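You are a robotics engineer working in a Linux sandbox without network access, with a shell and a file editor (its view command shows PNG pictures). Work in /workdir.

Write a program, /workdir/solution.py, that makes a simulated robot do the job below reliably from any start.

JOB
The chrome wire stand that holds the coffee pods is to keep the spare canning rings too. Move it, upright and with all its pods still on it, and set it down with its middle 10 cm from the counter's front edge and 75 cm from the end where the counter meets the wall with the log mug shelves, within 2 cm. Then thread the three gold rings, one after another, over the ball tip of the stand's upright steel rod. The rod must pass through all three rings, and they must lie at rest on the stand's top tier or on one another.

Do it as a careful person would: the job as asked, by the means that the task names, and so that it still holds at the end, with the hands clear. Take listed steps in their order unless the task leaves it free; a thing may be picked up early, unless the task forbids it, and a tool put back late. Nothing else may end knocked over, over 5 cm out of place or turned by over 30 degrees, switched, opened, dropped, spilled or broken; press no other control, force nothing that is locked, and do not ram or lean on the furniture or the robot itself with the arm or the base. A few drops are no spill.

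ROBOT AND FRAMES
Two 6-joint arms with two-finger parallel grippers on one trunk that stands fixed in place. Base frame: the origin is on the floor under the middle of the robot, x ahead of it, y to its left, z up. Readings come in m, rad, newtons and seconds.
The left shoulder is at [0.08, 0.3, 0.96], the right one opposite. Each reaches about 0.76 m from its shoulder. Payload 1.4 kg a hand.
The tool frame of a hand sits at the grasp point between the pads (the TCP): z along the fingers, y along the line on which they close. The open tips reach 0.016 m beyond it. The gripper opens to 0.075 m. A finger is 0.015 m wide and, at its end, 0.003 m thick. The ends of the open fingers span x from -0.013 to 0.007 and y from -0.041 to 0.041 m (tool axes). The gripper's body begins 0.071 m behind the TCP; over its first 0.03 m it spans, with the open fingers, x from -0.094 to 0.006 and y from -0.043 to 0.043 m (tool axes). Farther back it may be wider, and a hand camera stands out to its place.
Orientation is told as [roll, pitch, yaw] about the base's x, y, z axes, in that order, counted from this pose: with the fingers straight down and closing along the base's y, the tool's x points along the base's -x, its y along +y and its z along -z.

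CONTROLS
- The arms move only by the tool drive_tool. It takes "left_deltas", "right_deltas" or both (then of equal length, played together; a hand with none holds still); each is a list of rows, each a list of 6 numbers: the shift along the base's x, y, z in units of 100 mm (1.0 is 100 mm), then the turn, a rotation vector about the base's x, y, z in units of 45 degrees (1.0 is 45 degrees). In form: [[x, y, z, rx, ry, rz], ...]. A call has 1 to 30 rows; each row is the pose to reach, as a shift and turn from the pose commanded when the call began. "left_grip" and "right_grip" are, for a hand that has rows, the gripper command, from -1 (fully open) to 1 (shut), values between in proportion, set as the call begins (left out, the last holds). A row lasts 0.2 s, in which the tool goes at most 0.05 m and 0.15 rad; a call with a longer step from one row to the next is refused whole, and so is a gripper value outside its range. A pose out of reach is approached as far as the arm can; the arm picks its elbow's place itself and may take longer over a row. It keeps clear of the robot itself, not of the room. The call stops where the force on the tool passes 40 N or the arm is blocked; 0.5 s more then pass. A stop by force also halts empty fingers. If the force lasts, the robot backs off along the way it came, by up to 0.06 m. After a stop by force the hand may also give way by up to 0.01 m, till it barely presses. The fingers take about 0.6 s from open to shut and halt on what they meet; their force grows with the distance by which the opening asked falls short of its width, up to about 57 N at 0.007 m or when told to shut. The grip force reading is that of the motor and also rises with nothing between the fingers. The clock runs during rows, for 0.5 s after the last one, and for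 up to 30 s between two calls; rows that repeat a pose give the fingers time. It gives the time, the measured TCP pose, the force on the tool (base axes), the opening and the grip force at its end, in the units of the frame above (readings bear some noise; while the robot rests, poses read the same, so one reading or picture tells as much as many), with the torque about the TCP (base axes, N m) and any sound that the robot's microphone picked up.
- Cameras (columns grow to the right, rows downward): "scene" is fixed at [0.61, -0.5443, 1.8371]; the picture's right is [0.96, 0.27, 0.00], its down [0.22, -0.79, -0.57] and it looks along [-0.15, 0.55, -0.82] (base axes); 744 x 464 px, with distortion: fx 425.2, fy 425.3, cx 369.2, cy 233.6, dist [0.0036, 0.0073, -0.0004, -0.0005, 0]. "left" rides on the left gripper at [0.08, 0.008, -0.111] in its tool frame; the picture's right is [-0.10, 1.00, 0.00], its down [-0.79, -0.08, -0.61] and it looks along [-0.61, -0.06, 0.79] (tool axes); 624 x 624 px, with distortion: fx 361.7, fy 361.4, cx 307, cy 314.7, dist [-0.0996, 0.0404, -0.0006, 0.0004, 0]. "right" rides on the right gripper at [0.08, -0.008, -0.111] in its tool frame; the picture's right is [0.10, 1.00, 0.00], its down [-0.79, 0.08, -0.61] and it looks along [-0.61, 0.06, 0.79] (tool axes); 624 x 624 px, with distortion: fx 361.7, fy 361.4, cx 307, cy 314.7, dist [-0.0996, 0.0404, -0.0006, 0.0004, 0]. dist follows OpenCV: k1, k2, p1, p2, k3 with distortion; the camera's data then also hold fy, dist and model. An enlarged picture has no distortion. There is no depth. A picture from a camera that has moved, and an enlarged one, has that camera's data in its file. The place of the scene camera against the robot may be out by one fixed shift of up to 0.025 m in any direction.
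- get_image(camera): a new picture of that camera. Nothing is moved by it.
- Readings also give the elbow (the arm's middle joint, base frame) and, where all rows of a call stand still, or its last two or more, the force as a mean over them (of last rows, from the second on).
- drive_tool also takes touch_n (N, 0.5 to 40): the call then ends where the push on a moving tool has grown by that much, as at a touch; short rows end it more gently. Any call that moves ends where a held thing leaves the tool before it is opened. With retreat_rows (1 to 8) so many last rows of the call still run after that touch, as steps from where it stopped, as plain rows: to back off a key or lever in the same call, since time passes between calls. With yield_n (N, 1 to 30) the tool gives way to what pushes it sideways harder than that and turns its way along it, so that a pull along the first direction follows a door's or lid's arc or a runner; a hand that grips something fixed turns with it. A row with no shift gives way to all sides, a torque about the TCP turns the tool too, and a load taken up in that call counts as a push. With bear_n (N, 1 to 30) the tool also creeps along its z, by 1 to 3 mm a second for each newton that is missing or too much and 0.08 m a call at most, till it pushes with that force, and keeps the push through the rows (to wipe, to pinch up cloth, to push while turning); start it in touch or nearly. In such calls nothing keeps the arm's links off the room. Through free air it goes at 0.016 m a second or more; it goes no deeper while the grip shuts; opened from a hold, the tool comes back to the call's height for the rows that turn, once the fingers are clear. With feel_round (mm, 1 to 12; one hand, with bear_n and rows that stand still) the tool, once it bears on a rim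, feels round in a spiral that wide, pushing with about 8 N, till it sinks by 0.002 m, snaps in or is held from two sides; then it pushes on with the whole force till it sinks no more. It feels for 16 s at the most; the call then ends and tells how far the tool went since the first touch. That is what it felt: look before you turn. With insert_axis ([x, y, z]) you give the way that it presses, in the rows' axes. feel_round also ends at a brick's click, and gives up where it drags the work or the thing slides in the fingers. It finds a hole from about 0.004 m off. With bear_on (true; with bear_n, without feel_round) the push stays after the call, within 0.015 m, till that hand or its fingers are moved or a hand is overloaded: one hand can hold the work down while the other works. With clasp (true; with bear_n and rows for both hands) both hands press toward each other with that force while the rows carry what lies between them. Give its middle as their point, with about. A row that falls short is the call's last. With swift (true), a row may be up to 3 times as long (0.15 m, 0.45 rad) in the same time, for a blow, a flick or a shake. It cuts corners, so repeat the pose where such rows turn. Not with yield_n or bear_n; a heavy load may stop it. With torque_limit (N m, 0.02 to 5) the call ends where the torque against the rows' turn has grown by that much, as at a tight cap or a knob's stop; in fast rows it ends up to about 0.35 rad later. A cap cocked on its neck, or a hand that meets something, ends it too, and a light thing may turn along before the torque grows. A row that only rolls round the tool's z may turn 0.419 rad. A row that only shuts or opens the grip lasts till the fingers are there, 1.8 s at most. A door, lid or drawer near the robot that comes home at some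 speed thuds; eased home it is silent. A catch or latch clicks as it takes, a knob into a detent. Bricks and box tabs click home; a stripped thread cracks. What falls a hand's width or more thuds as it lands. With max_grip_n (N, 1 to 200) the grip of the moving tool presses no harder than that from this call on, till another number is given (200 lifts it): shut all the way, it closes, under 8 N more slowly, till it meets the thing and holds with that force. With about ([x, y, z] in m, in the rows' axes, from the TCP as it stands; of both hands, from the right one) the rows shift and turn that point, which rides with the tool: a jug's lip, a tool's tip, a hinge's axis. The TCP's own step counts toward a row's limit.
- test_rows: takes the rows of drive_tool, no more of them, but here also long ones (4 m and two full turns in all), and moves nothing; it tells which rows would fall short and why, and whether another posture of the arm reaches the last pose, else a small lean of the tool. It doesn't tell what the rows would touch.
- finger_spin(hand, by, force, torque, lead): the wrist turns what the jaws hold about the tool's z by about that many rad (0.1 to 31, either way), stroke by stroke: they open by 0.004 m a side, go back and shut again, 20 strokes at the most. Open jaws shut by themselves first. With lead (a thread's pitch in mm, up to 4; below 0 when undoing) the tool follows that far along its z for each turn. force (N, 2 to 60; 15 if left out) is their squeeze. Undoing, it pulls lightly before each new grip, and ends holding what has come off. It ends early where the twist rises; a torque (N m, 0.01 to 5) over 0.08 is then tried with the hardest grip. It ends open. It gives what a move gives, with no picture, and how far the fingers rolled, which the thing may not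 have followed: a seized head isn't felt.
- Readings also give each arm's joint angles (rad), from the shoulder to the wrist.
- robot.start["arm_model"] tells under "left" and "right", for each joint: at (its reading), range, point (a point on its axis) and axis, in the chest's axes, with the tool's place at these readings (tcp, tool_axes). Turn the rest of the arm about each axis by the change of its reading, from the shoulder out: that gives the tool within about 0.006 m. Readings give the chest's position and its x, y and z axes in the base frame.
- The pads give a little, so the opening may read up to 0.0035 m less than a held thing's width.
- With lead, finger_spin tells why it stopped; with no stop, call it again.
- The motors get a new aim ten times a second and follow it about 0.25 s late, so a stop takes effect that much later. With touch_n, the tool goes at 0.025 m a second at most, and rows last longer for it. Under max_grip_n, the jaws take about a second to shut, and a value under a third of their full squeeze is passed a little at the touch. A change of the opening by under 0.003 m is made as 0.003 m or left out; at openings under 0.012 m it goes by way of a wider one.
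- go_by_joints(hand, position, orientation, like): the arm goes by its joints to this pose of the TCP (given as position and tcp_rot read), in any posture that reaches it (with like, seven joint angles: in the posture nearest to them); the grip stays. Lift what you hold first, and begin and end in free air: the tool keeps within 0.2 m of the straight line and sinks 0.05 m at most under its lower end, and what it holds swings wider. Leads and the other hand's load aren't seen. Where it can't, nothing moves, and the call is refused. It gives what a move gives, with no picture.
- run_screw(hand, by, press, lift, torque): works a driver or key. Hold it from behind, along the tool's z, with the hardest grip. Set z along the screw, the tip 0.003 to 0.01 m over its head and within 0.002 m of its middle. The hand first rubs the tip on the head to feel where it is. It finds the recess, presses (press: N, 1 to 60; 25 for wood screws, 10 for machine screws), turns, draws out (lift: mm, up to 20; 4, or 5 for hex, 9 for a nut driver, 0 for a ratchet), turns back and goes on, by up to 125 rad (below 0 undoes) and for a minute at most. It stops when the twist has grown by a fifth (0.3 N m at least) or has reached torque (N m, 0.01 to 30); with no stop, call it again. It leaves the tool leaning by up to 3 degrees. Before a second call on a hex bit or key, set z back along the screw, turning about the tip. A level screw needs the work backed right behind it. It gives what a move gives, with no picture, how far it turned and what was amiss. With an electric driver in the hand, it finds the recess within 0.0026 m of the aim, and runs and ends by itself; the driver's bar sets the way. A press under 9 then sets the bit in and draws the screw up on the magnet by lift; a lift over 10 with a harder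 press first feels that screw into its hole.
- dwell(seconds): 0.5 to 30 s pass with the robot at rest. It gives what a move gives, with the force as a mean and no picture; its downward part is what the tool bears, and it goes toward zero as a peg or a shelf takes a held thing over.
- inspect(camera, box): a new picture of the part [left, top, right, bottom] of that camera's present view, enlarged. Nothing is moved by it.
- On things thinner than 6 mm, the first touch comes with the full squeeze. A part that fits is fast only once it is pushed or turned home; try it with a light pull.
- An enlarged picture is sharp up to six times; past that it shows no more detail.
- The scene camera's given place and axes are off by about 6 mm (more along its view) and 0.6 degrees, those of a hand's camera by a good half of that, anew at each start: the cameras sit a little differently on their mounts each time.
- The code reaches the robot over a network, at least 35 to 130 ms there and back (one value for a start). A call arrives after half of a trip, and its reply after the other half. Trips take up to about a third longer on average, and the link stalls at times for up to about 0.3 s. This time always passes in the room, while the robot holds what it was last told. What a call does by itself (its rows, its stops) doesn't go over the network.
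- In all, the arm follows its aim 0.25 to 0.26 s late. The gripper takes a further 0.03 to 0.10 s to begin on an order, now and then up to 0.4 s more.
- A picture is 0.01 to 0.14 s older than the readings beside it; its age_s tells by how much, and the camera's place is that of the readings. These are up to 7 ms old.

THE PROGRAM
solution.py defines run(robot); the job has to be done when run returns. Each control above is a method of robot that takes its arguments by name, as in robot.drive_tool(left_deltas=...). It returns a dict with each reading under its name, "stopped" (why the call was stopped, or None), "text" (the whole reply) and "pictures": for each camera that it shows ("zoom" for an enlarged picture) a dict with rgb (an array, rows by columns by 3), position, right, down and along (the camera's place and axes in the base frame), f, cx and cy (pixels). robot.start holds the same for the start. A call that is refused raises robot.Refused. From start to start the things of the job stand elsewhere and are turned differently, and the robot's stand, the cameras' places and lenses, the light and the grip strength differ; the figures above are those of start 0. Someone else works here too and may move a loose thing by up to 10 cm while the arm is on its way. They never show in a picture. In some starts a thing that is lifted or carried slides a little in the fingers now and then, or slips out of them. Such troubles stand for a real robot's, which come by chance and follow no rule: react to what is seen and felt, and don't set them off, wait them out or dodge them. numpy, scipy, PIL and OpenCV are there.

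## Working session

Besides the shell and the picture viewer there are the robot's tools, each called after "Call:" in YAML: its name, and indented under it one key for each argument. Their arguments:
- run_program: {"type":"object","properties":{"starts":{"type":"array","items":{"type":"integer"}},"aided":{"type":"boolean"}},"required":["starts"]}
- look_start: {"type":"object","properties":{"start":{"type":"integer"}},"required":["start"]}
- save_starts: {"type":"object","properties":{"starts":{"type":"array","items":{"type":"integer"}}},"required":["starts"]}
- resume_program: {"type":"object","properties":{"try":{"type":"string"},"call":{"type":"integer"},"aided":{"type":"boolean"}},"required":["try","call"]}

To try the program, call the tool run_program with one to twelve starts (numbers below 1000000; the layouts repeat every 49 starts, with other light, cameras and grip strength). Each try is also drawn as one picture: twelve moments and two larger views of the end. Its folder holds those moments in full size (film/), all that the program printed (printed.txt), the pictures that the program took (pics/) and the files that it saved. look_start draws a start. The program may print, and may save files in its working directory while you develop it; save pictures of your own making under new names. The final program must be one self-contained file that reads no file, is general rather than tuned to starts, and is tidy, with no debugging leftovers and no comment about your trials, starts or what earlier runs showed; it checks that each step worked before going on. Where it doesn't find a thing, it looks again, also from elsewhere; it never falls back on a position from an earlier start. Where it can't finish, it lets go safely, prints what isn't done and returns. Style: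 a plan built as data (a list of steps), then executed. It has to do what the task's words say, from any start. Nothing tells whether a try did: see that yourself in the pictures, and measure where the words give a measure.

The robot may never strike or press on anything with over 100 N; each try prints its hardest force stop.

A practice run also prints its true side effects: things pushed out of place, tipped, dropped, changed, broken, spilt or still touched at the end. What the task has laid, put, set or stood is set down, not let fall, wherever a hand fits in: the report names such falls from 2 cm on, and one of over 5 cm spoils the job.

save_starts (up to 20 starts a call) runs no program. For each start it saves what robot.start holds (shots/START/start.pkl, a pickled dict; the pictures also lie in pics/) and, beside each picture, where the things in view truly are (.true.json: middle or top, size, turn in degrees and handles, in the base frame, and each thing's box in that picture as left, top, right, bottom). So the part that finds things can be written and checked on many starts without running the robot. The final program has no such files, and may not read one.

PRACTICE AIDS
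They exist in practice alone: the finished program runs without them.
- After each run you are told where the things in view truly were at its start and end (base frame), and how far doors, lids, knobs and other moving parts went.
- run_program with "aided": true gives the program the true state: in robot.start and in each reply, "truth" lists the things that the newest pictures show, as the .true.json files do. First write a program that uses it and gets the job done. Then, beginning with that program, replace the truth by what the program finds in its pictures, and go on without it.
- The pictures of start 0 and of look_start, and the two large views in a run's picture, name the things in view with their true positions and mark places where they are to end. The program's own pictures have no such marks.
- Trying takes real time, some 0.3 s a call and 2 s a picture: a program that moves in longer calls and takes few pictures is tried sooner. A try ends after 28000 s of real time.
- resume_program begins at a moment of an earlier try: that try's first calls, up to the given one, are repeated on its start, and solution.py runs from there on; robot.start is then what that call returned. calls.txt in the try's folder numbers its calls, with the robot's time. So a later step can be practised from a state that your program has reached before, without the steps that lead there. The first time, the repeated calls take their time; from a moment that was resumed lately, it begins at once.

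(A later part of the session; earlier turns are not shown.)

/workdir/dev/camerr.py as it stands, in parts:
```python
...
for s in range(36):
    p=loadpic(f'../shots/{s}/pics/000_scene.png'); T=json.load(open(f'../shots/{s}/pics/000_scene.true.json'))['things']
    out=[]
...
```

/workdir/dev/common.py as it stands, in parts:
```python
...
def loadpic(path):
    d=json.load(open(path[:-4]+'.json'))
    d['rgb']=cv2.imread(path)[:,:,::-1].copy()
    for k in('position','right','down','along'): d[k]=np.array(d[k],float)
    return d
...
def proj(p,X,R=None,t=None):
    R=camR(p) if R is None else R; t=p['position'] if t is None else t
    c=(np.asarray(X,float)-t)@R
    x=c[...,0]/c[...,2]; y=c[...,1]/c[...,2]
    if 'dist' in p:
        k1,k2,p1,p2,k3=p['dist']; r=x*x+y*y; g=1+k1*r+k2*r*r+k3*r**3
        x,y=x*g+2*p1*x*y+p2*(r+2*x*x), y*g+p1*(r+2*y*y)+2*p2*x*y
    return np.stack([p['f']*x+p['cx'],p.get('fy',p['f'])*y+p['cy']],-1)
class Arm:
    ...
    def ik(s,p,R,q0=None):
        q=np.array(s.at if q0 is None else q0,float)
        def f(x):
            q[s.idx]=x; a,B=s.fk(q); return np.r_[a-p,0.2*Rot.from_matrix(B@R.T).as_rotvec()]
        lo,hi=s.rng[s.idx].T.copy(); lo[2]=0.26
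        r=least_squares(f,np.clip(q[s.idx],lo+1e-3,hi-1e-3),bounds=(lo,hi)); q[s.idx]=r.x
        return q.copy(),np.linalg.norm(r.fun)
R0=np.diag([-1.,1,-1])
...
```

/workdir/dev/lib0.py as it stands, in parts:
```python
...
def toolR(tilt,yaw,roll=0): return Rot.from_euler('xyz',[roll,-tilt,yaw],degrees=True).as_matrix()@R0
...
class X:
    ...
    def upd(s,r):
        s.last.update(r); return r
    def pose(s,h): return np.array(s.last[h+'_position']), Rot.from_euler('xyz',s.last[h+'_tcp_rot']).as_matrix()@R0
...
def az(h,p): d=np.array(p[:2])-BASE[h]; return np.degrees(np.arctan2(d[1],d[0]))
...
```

View /workdir/dev/m.png

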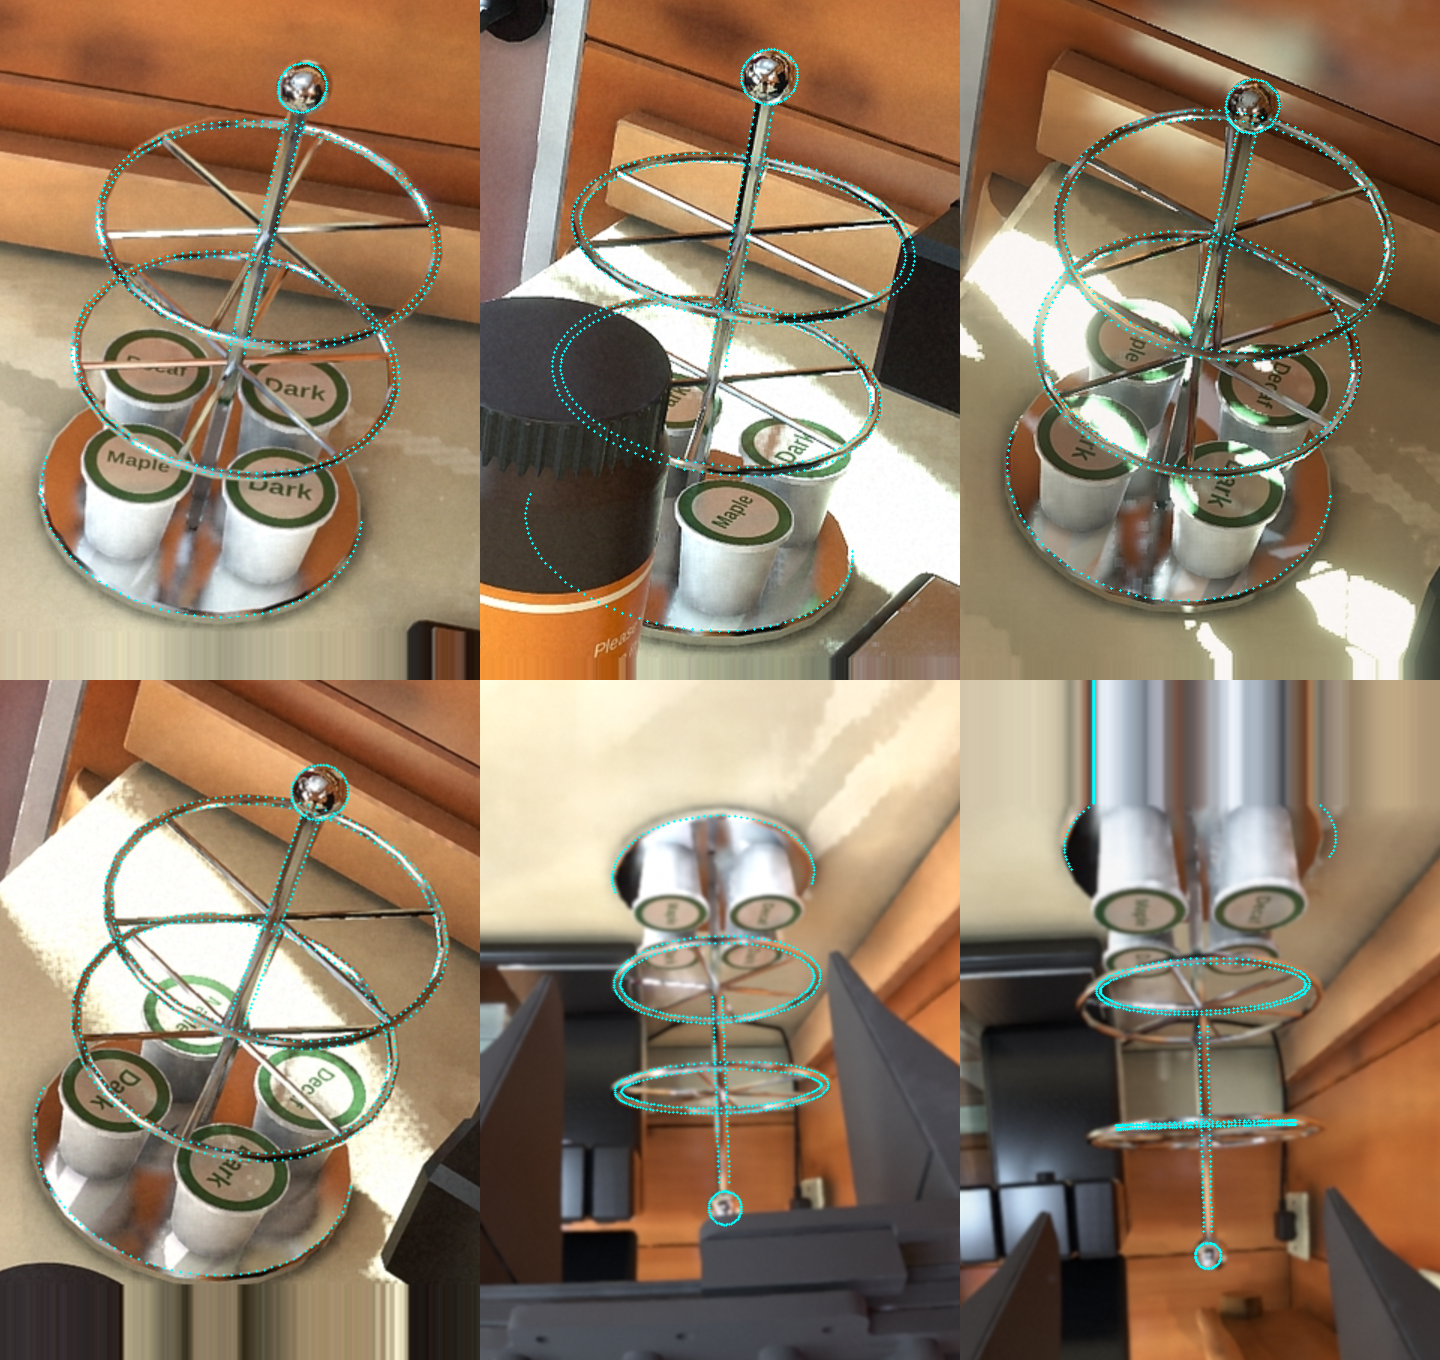

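```bash
cd /workdir; cat dev/lib0.py > solution.py; cat >> solution.py <<'E'
def run(robot):
    x=X(robot); rng=np.random.default_rng(0); out=[]
    cmd={h:x.pose(h) for h in('left','right')}
    def to(h,p,R,step=0.03,hold=0):
        p0,Ra=cmd[h]; d=np.array(p)-p0; w=Rot.from_matrix(R@Ra.T).as_rotvec()
        n=max(1,int(np.ceil(max(np.linalg.norm(d)/step,np.linalg.norm(w)/0.1))))
        rows=[list(map(float,np.r_[d*10*k,w*k/(np.pi/4)])) for k in [(i+1)/n for i in range(n)]+[1]*hold]
        r=x.upd(robot.drive_tool(**{h+'_deltas':rows})); cmd[h]=(np.array(p,float),R)
        out.append((h,cmd[h],x.pose(h),r[h+'_joint angles'],r[h+'_contact_force'],r[h+'_torque'],step,hold,r['stopped']))
    for h,s in(('left',1),('right',-1)):
        to(h,[0.35,0.3*s,0.99],toolR(0,0))
        c=np.array([0.5,0.15*s,1.1]); a=az(h,c)
        to(h,c,toolR(55,a)); to(h,c,toolR(55,a),hold=5)
        for z in [2,4,6,8,6,4,2,0,-3,-6,-9,-12,-15,-18,-21,-24,-21,-18,-15,-12,-9,-6,-3,0,3]: to(h,c+[0,0,z/1000],toolR(55,a))
        for k in range(24):
            to(h,c+rng.uniform(-.03,.03,3),toolR(55+rng.uniform(-5,8),a+rng.uniform(-6,6),rng.uniform(-6,6)),step=[0.03,0.006][k%2])
            if k%6==0: to(h,*cmd[h],hold=3)
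        to(h,[0.35,0.3*s,1.0],toolR(20,0))
    pickle.dump((robot.start['arm_model'],out),open('fr.pkl','wb'))
E
```

```text
(no output)
```

Call:
run_program:
  starts: [0,5]
  aided: true

```text
start 0: the program ran to its end; ended at 146 s after 114 calls; force stops 0; side effects: none; picture: runs/006_start0/film.png
truly, at the start (base frame, m): pod stand middle [0.65, 0.38, 1.035], turned 0.0 degrees; canning ring middle [0.494, 0.154, 0.917], turned 71.0 degrees; canning ring middle [0.575, -0.071, 0.917], turned 80.0 degrees; canning ring middle [0.563, -0.345, 0.917], turned -78.0 degrees; coffee pod middle [0.619, 0.348, 0.94], turned 0.0 degrees; coffee pod middle [0.618, 0.411, 0.94], turned 0.0 degrees; coffee pod middle [0.682, 0.349, 0.94], turned 0.0 degrees; coffee cabinet right drawer middle [0.667, -0.274, 0.742], slid to 0.0 (shut 0.0, open 0.384); coffee pod middle [0.681, 0.412, 0.94], turned 0.0 degrees; coffee cabinet left drawer middle [0.667, 0.242, 0.742], slid to 0.0 (shut 0.0, open 0.384); back door lever middle [0.298, 0.631, 0.98], turned to -0.0 degrees (shut 0.0, open 45.0); creamer canister middle [0.715, 0.03, 1.035], turned -25.0 degrees
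truly, at the end (base frame, m): pod stand middle [0.65, 0.38, 1.035], turned 0.0 degrees; canning ring middle [0.494, 0.154, 0.917], turned 71.0 degrees; canning ring middle [0.575, -0.071, 0.917], turned 80.0 degrees; canning ring middle [0.563, -0.345, 0.917], turned -78.0 degrees; coffee pod middle [0.619, 0.348, 0.94], turned 0.0 degrees; coffee pod middle [0.618, 0.411, 0.94], turned 0.0 degrees; coffee pod middle [0.682, 0.349, 0.94], turned 0.0 degrees; coffee pod middle [0.681, 0.412, 0.94], turned 0.0 degrees; coffee cabinet right drawer middle [0.667, -0.274, 0.742], slid to 0.0 (shut 0.0, open 0.384); coffee cabinet left drawer middle [0.667, 0.242, 0.742], slid to 0.0 (shut 0.0, open 0.384); red door curtain middle [0.005, 0.472, 1.195], turned to 0.0 degrees (shut 0.0, open 80.0)
truly, parts that move: coffee cabinet right drawer slides from 0 (shut) to 384 (open) mm: 0 at the start, 0 to 0 on the way, 0 at the end; coffee cabinet left drawer slides from 0 (shut) to 384 (open) mm: 0 at the start, 0 to 0 on the way, 0 at the end; back door lever turns from 0 (shut) to 45 (open) degrees: -0 at the start, -0 to -0 on the way, -0 at the end; red door curtain turns from 0 (shut) to 80 (open) degrees: 0 at the start, 0 to 0 on the way, 0 at the end; coffee maker lid turns from 0 (shut) to 75 (open) degrees: 54.9 at the start, 54.9 to 54.9 on the way, 54.9 at the end; pod coffee maker large cup button slides from 0 (shut) to 3 (open) mm: -0 at the start, -0 to -0 on the way, -0 at the end

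start 5: the program ran to its end; ended at 143 s after 114 calls; force stops 0; side effects: none; picture: runs/006_start5/film.png
truly, at the start (base frame, m): pod stand middle [0.598, 0.379, 1.035], turned -84.0 degrees; canning ring middle [0.57, 0.077, 0.917], turned -175.0 degrees; canning ring middle [0.523, -0.052, 0.917], turned 151.0 degrees; canning ring middle [0.643, -0.426, 0.917], turned 170.0 degrees; coffee pod middle [0.57, 0.344, 0.94], turned -84.0 degrees; coffee pod middle [0.563, 0.407, 0.94], turned -84.0 degrees; coffee pod middle [0.633, 0.351, 0.94], turned -84.0 degrees; coffee pod middle [0.626, 0.414, 0.94], turned -84.0 degrees; coffee cabinet right drawer middle [0.667, -0.274, 0.742], slid to 0.0 (shut 0.0, open 0.384); coffee cabinet left drawer middle [0.667, 0.242, 0.742], slid to 0.0 (shut 0.0, open 0.384); back door lever middle [0.298, 0.631, 0.98], turned to -0.0 degrees (shut 0.0, open 45.0); creamer canister middle [0.715, 0.03, 1.035], turned -25.0 degrees
truly, at the end (base frame, m): pod stand middle [0.598, 0.379, 1.035], turned -84.0 degrees; canning ring middle [0.57, 0.077, 0.917], turned -175.0 degrees; canning ring middle [0.523, -0.052, 0.917], turned 151.0 degrees; canning ring middle [0.643, -0.426, 0.917], turned 170.0 degrees; coffee pod middle [0.57, 0.344, 0.94], turned -84.0 degrees; coffee pod middle [0.563, 0.407, 0.94], turned -84.0 degrees; coffee pod middle [0.633, 0.351, 0.94], turned -84.0 degrees; coffee pod middle [0.626, 0.414, 0.94], turned -84.0 degrees; back door lever middle [0.298, 0.631, 0.98], turned to -0.0 degrees (shut 0.0, open 45.0); coffee cabinet right drawer middle [0.667, -0.274, 0.742], slid to 0.0 (shut 0.0, open 0.384); coffee cabinet left drawer middle [0.667, 0.242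, 0.742], slid to 0.0 (shut 0.0, open 0.384); red door curtain middle [0.005, 0.472, 1.195], turned to 0.0 degrees (shut 0.0, open 80.0)
truly, parts that move: coffee cabinet right drawer slides from 0 (shut) to 384 (open) mm: 0 at the start, 0 to 0 on the way, 0 at the end; coffee cabinet left drawer slides from 0 (shut) to 384 (open) mm: 0 at the start, 0 to 0 on the way, 0 at the end; back door lever turns from 0 (shut) to 45 (open) degrees: -0 at the start, -0 to -0 on the way, -0 at the end; red door curtain turns from 0 (shut) to 80 (open) degrees: 0 at the start, 0 to 0 on the way, 0 at the end; coffee maker lid turns from 0 (shut) to 75 (open) degrees: 54.9 at the start, 54.9 to 54.9 on the way, 54.9 at the end; pod coffee maker large cup button slides from 0 (shut) to 3 (open) mm: -0 at the start, -0 to -0 on the way, -0 at the end
```

```bash
cd /workdir/dev; python3 -c "import matplotlib; print(matplotlib.__version__)"; cat > fr.py <<'E'
from common import *
W=np.full((4*300,1500,3),255,np.uint8); r=0
for s in (0,5):
    M,out=pickle.load(open(f'../runs/006_start{s}/fr.pkl','rb'))
    for h in('left','right'):
        A=Arm(M[h]); o=[e for e in out if e[0]==h]
        qc=np.array([A.ik(*e[1],e[3])[0] for e in o]); qm=np.array([A.ik(*e[2],e[3])[0] for e in o]); qr=np.array([e[3] for e in o])
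        print(s,h,'ik-read',np.round(np.abs(qm-qr).max(0)*1000,1))
        if h=='right': print([(round((e[1][0][2]-1.1)*1000),np.round((e[2][0]-[.5,-.15,1.1])*1000,1)[[0,2]].tolist()) for e in o[1:28]])
        dq=np.diff(qm,axis=0)*1000; lag=(qc-qm)[1:]*1000
        for c,j in enumerate(A.idx):
            ox,oy=c*250+125,r*300+150
            cv2.line(W,(ox-120,oy),(ox+120,oy),(200,200,200)); cv2.line(W,(ox,oy-140),(ox,oy+140),(200,200,200))
            for t in(-20,-10,10,20): cv2.line(W,(ox-5,oy+t*6),(ox+5,oy+t*6),(100,100,100))
            for k,(a,b) in enumerate(zip(dq[:,j],lag[:,j])): cv2.circle(W,(int(ox+np.clip(np.sign(a)*np.sqrt(abs(a))*8,-118,118)),int(oy-b*6)),3,(0,0,255) if k<27 else ((255,0,0) if o[k+1][6]>.01 else (0,150,0)),-1)
            cv2.putText(W,f'{s} {h} j{j}',(ox-120,oy-130),0,.5,(0,0,0))
        print('  band',[ (round((np.median(lag[dq[:,j]>8,j])-np.median(lag[dq[:,j]<-8,j]))/2,1), round((np.median(lag[dq[:,j]>8,j])+np.median(lag[dq[:,j]<-8,j]))/2,1), round(np.std(lag[dq[:,j]>8,j]),1)) for j in A.idx].__repr__().replace('np.float64',''))
        r+=1
cv2.imwrite('m.png',W)
E
python3 fr.py
```

```text
0 left ik-read [1.9 2.1 0.  3.2 3.  3.2 1.7]
  band [((4.7), (-1.8), (1.7)), ((10.6), (2.8), (3.0)), ((8.8), (-0.4), (5.1)), ((8.6), (-2.1), (5.1)), ((7.7), (-3.0), (3.8)), ((5.9), (-0.6), (5.1))]
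0 right ik-read [1.9 2.1 0.  4.2 2.8 2.9 1.9]
[(0, [0.8, -2.8]), (0, [0.7, -2.8]), (2, [1.5, -2.2]), (4, [1.5, -2.2]), (6, [1.4, -1.5]), (8, [1.6, 1.9]), (6, [1.6, 2.0]), (4, [1.6, 2.1]), (2, [1.0, -1.2]), (0, [1.3, -3.4]), (-3, [1.6, -7.1]), (-6, [1.3, -9.6]), (-9, [1.7, -12.4]), (-12, [1.5, -16.0]), (-15, [1.7, -19.6]), (-18, [1.0, -22.4]), (-21, [0.8, -24.9]), (-24, [1.2, -26.7]), (-21, [1.2, -26.6]), (-18, [0.9, -25.2]), (-15, [0.8, -21.7]), (-12, [1.4, -16.6]), (-9, [0.9, -14.2]), (-6, [0.7, -9.4]), (-3, [0.7, -4.8]), (0, [0.1, -1.7]), (3, [-0.3, 1.8])]
  band [((4.1), (-1.0), (1.9)), ((11.6), (-0.8), (2.1)), ((9.0), (-3.3), (3.4)), ((8.2), (2.3), (3.8)), ((6.0), (0.5), (3.7)), ((5.9), (-0.3), (5.2))]
5 left ik-read [2.2 1.6 0.  3.8 3.1 3.2 1.5]
  band [((3.9), (-0.6), (1.6)), ((8.4), (1.0), (2.4)), ((8.5), (-1.6), (3.8)), ((9.2), (-0.4), (4.7)), ((5.5), (0.5), (2.8)), ((4.6), (-0.4), (1.8))]
5 right ik-read [1.9 2.2 0.  4.1 3.5 2.1 1.6]
[(0, [0.7, -1.7]), (0, [0.4, -1.6]), (2, [0.4, -1.6]), (4, [0.4, -0.4]), (6, [0.4, 2.0]), (8, [-0.1, 5.5]), (6, [-0.1, 5.5]), (4, [-0.1, 5.5]), (2, [0.0, 2.6]), (0, [-0.4, -0.5]), (-3, [-0.1, -3.6]), (-6, [0.6, -7.6]), (-9, [0.1, -11.9]), (-12, [0.7, -13.5]), (-15, [1.1, -16.9]), (-18, [1.3, -20.0]), (-21, [1.7, -22.2]), (-24, [0.9, -26.7]), (-21, [1.0, -26.7]), (-18, [1.0, -25.0]), (-15, [1.7, -20.2]), (-12, [1.1, -17.3]), (-9, [0.6, -15.0]), (-6, [0.6, -9.7]), (-3, [0.6, -6.8]), (0, [-0.1, -2.9]), (3, [-0.5, 1.0])]
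  band [((2.7), (-0.0), (2.1)), ((9.3), (-0.5), (3.5)), ((10.0), (-1.7), (4.1)), ((10.0), (0.2), (4.8)), ((5.1), (-1.2), (3.6)), ((5.0), (-1.0), (4.6))]Traceback (most recent call last):
  File "<string>", line 1, in <module>
    import matplotlib; print(matplotlib.__version__)
    ^^^^^^^^^^^^^^^^^
ModuleNotFoundError: No module named 'matplotlib'
```

View /workdir/dev/m.png

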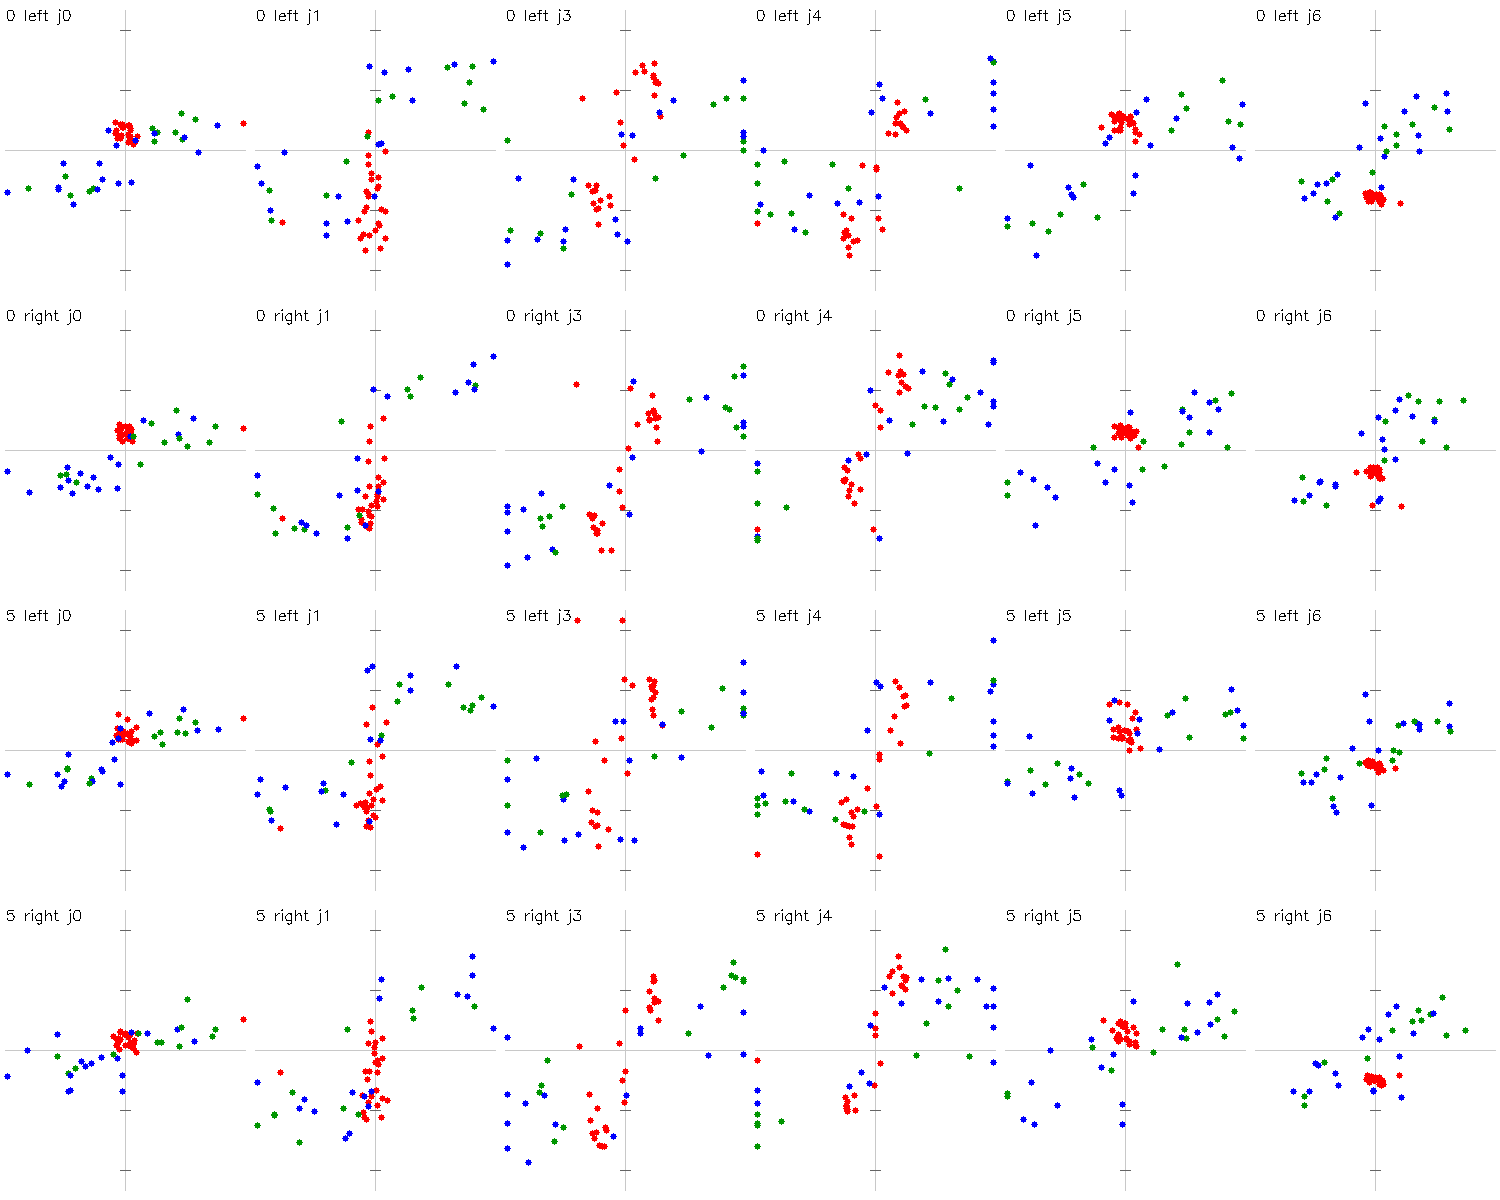

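```bash
cd /workdir/dev; cat > tri.py <<'E'
from common import *
L={s:pickle.load(open(f'../runs/005_start{s}/log.pkl','rb')) for s in(0,1,5,19)}
err={0:[0.5,1.7,-13.4],1:[-17.5,7.9,-11.1],5:[-10.2,27,-19.6],19:[7,.5,-23.3]}; off={0:[0,0,0],1:[0,.05,0],5:[0,0,0],19:[0,.1,0]}
def tri(name,obs):
    f=lambda X:np.concatenate([proj(L[s][i]['pic'],X+off[s]+np.array(err[s])/1000)-[u%500+122,v%462] for s,i,u,v in obs])
    r=least_squares(f,[.5,.45,1.1]); print(name,np.round(r.x,3),np.round(r.fun))
tri('post bottom',[(1,6,1068,245),(5,6,1078,696),(19,6,1035,1113)])
tri('peg',[(1,6,1070,66),(5,6,1085,540)])
tri('shelf top corner',[(1,6,1100,160),(5,6,1122,628),(19,6,1078,1020)])
tri('shelf low corner',[(1,6,1090,200),(5,6,1109,668),(19,6,1063,1067)])
tri('trim top front',[(1,1,160,103),(5,1,143,531),(19,1,179,983),(1,5,662,100),(5,5,680,540),(19,5,697,1043)])
tri('trim top back',[(1,1,173,95),(5,1,155,516),(19,1,193,969),(1,5,680,91),(5,5,694,521),(19,5,714,1026)])
tri('trim low front',[(5,1,137,583),(19,1,169,1031),(5,5,673,607),(19,5,684,1108)])
E
python3 tri.py; python3 -c "
from common import *
rows=[]
for s in (0,5,19):
    L=pickle.load(open(f'../runs/005_start{s}/log.pkl','rb'))
    rows.append(np.hstack([L[5]['pic']['rgb'][:,:,::-1],L[7]['pic']['rgb'][:,:,::-1]]))
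cv2.imwrite('m.png',np.vstack(rows))"
```

```text
post bottom [0.462 0.424 1.241] [ 3.  1.  8.  0. -7. -2.]
peg [0.45  0.419 1.354] [ 1. -0. -1.  0.]
shelf top corner [0.48  0.419 1.301] [ 1.  0. -3.  3.  2. -2.]
shelf low corner [0.479 0.414 1.277] [ 1. -0.  0. -1. -1.  1.]
trim top front [0.45  0.529 0.97 ] [-0.  1. -1.  4.  1. -6.  2.  0. -1.  4.  0. -3.]
trim top back [0.45  0.549 0.969] [-1.  2. -2.  3.  1. -4.  1. -1. -1.  3.  2. -2.]
trim low front [0.443 0.551 0.897] [-1.  2.  2. -4. -2.  1.  1.  1.]
```

View /workdir/dev/m.png

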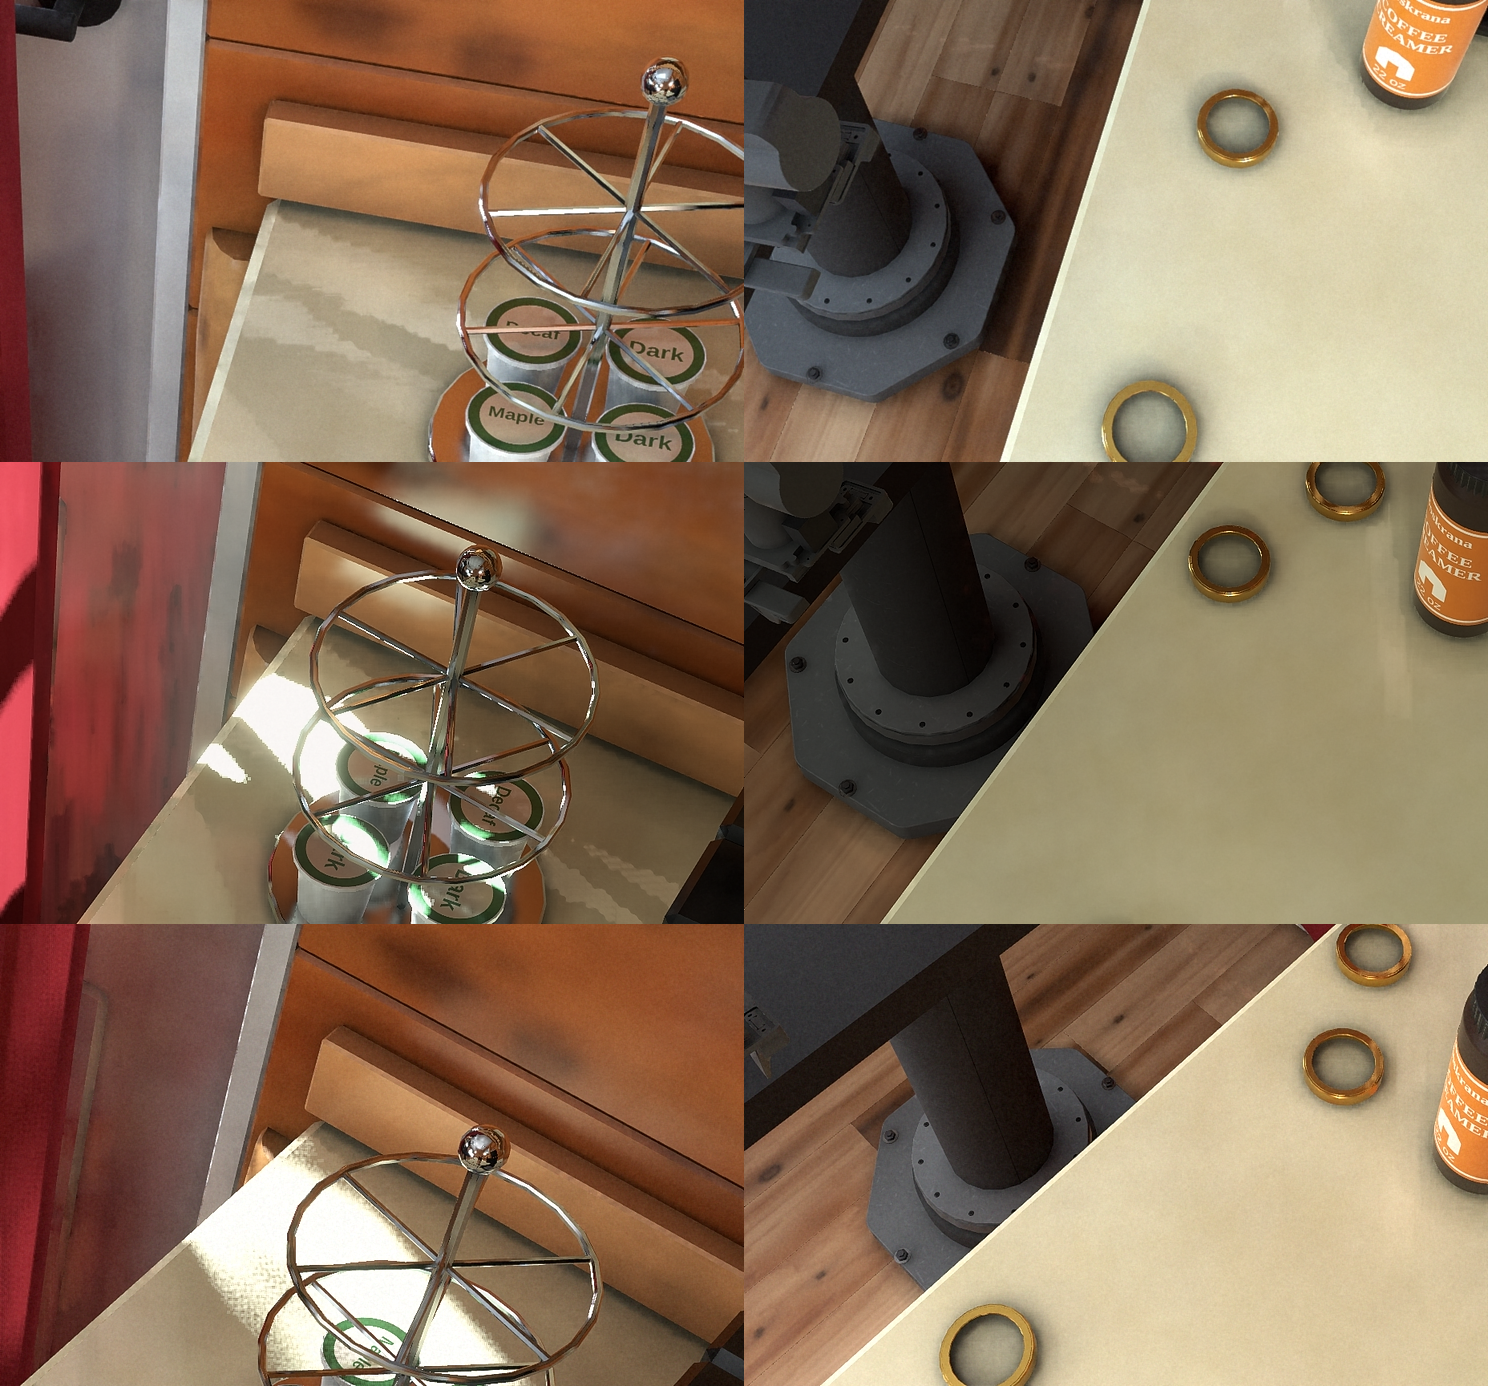

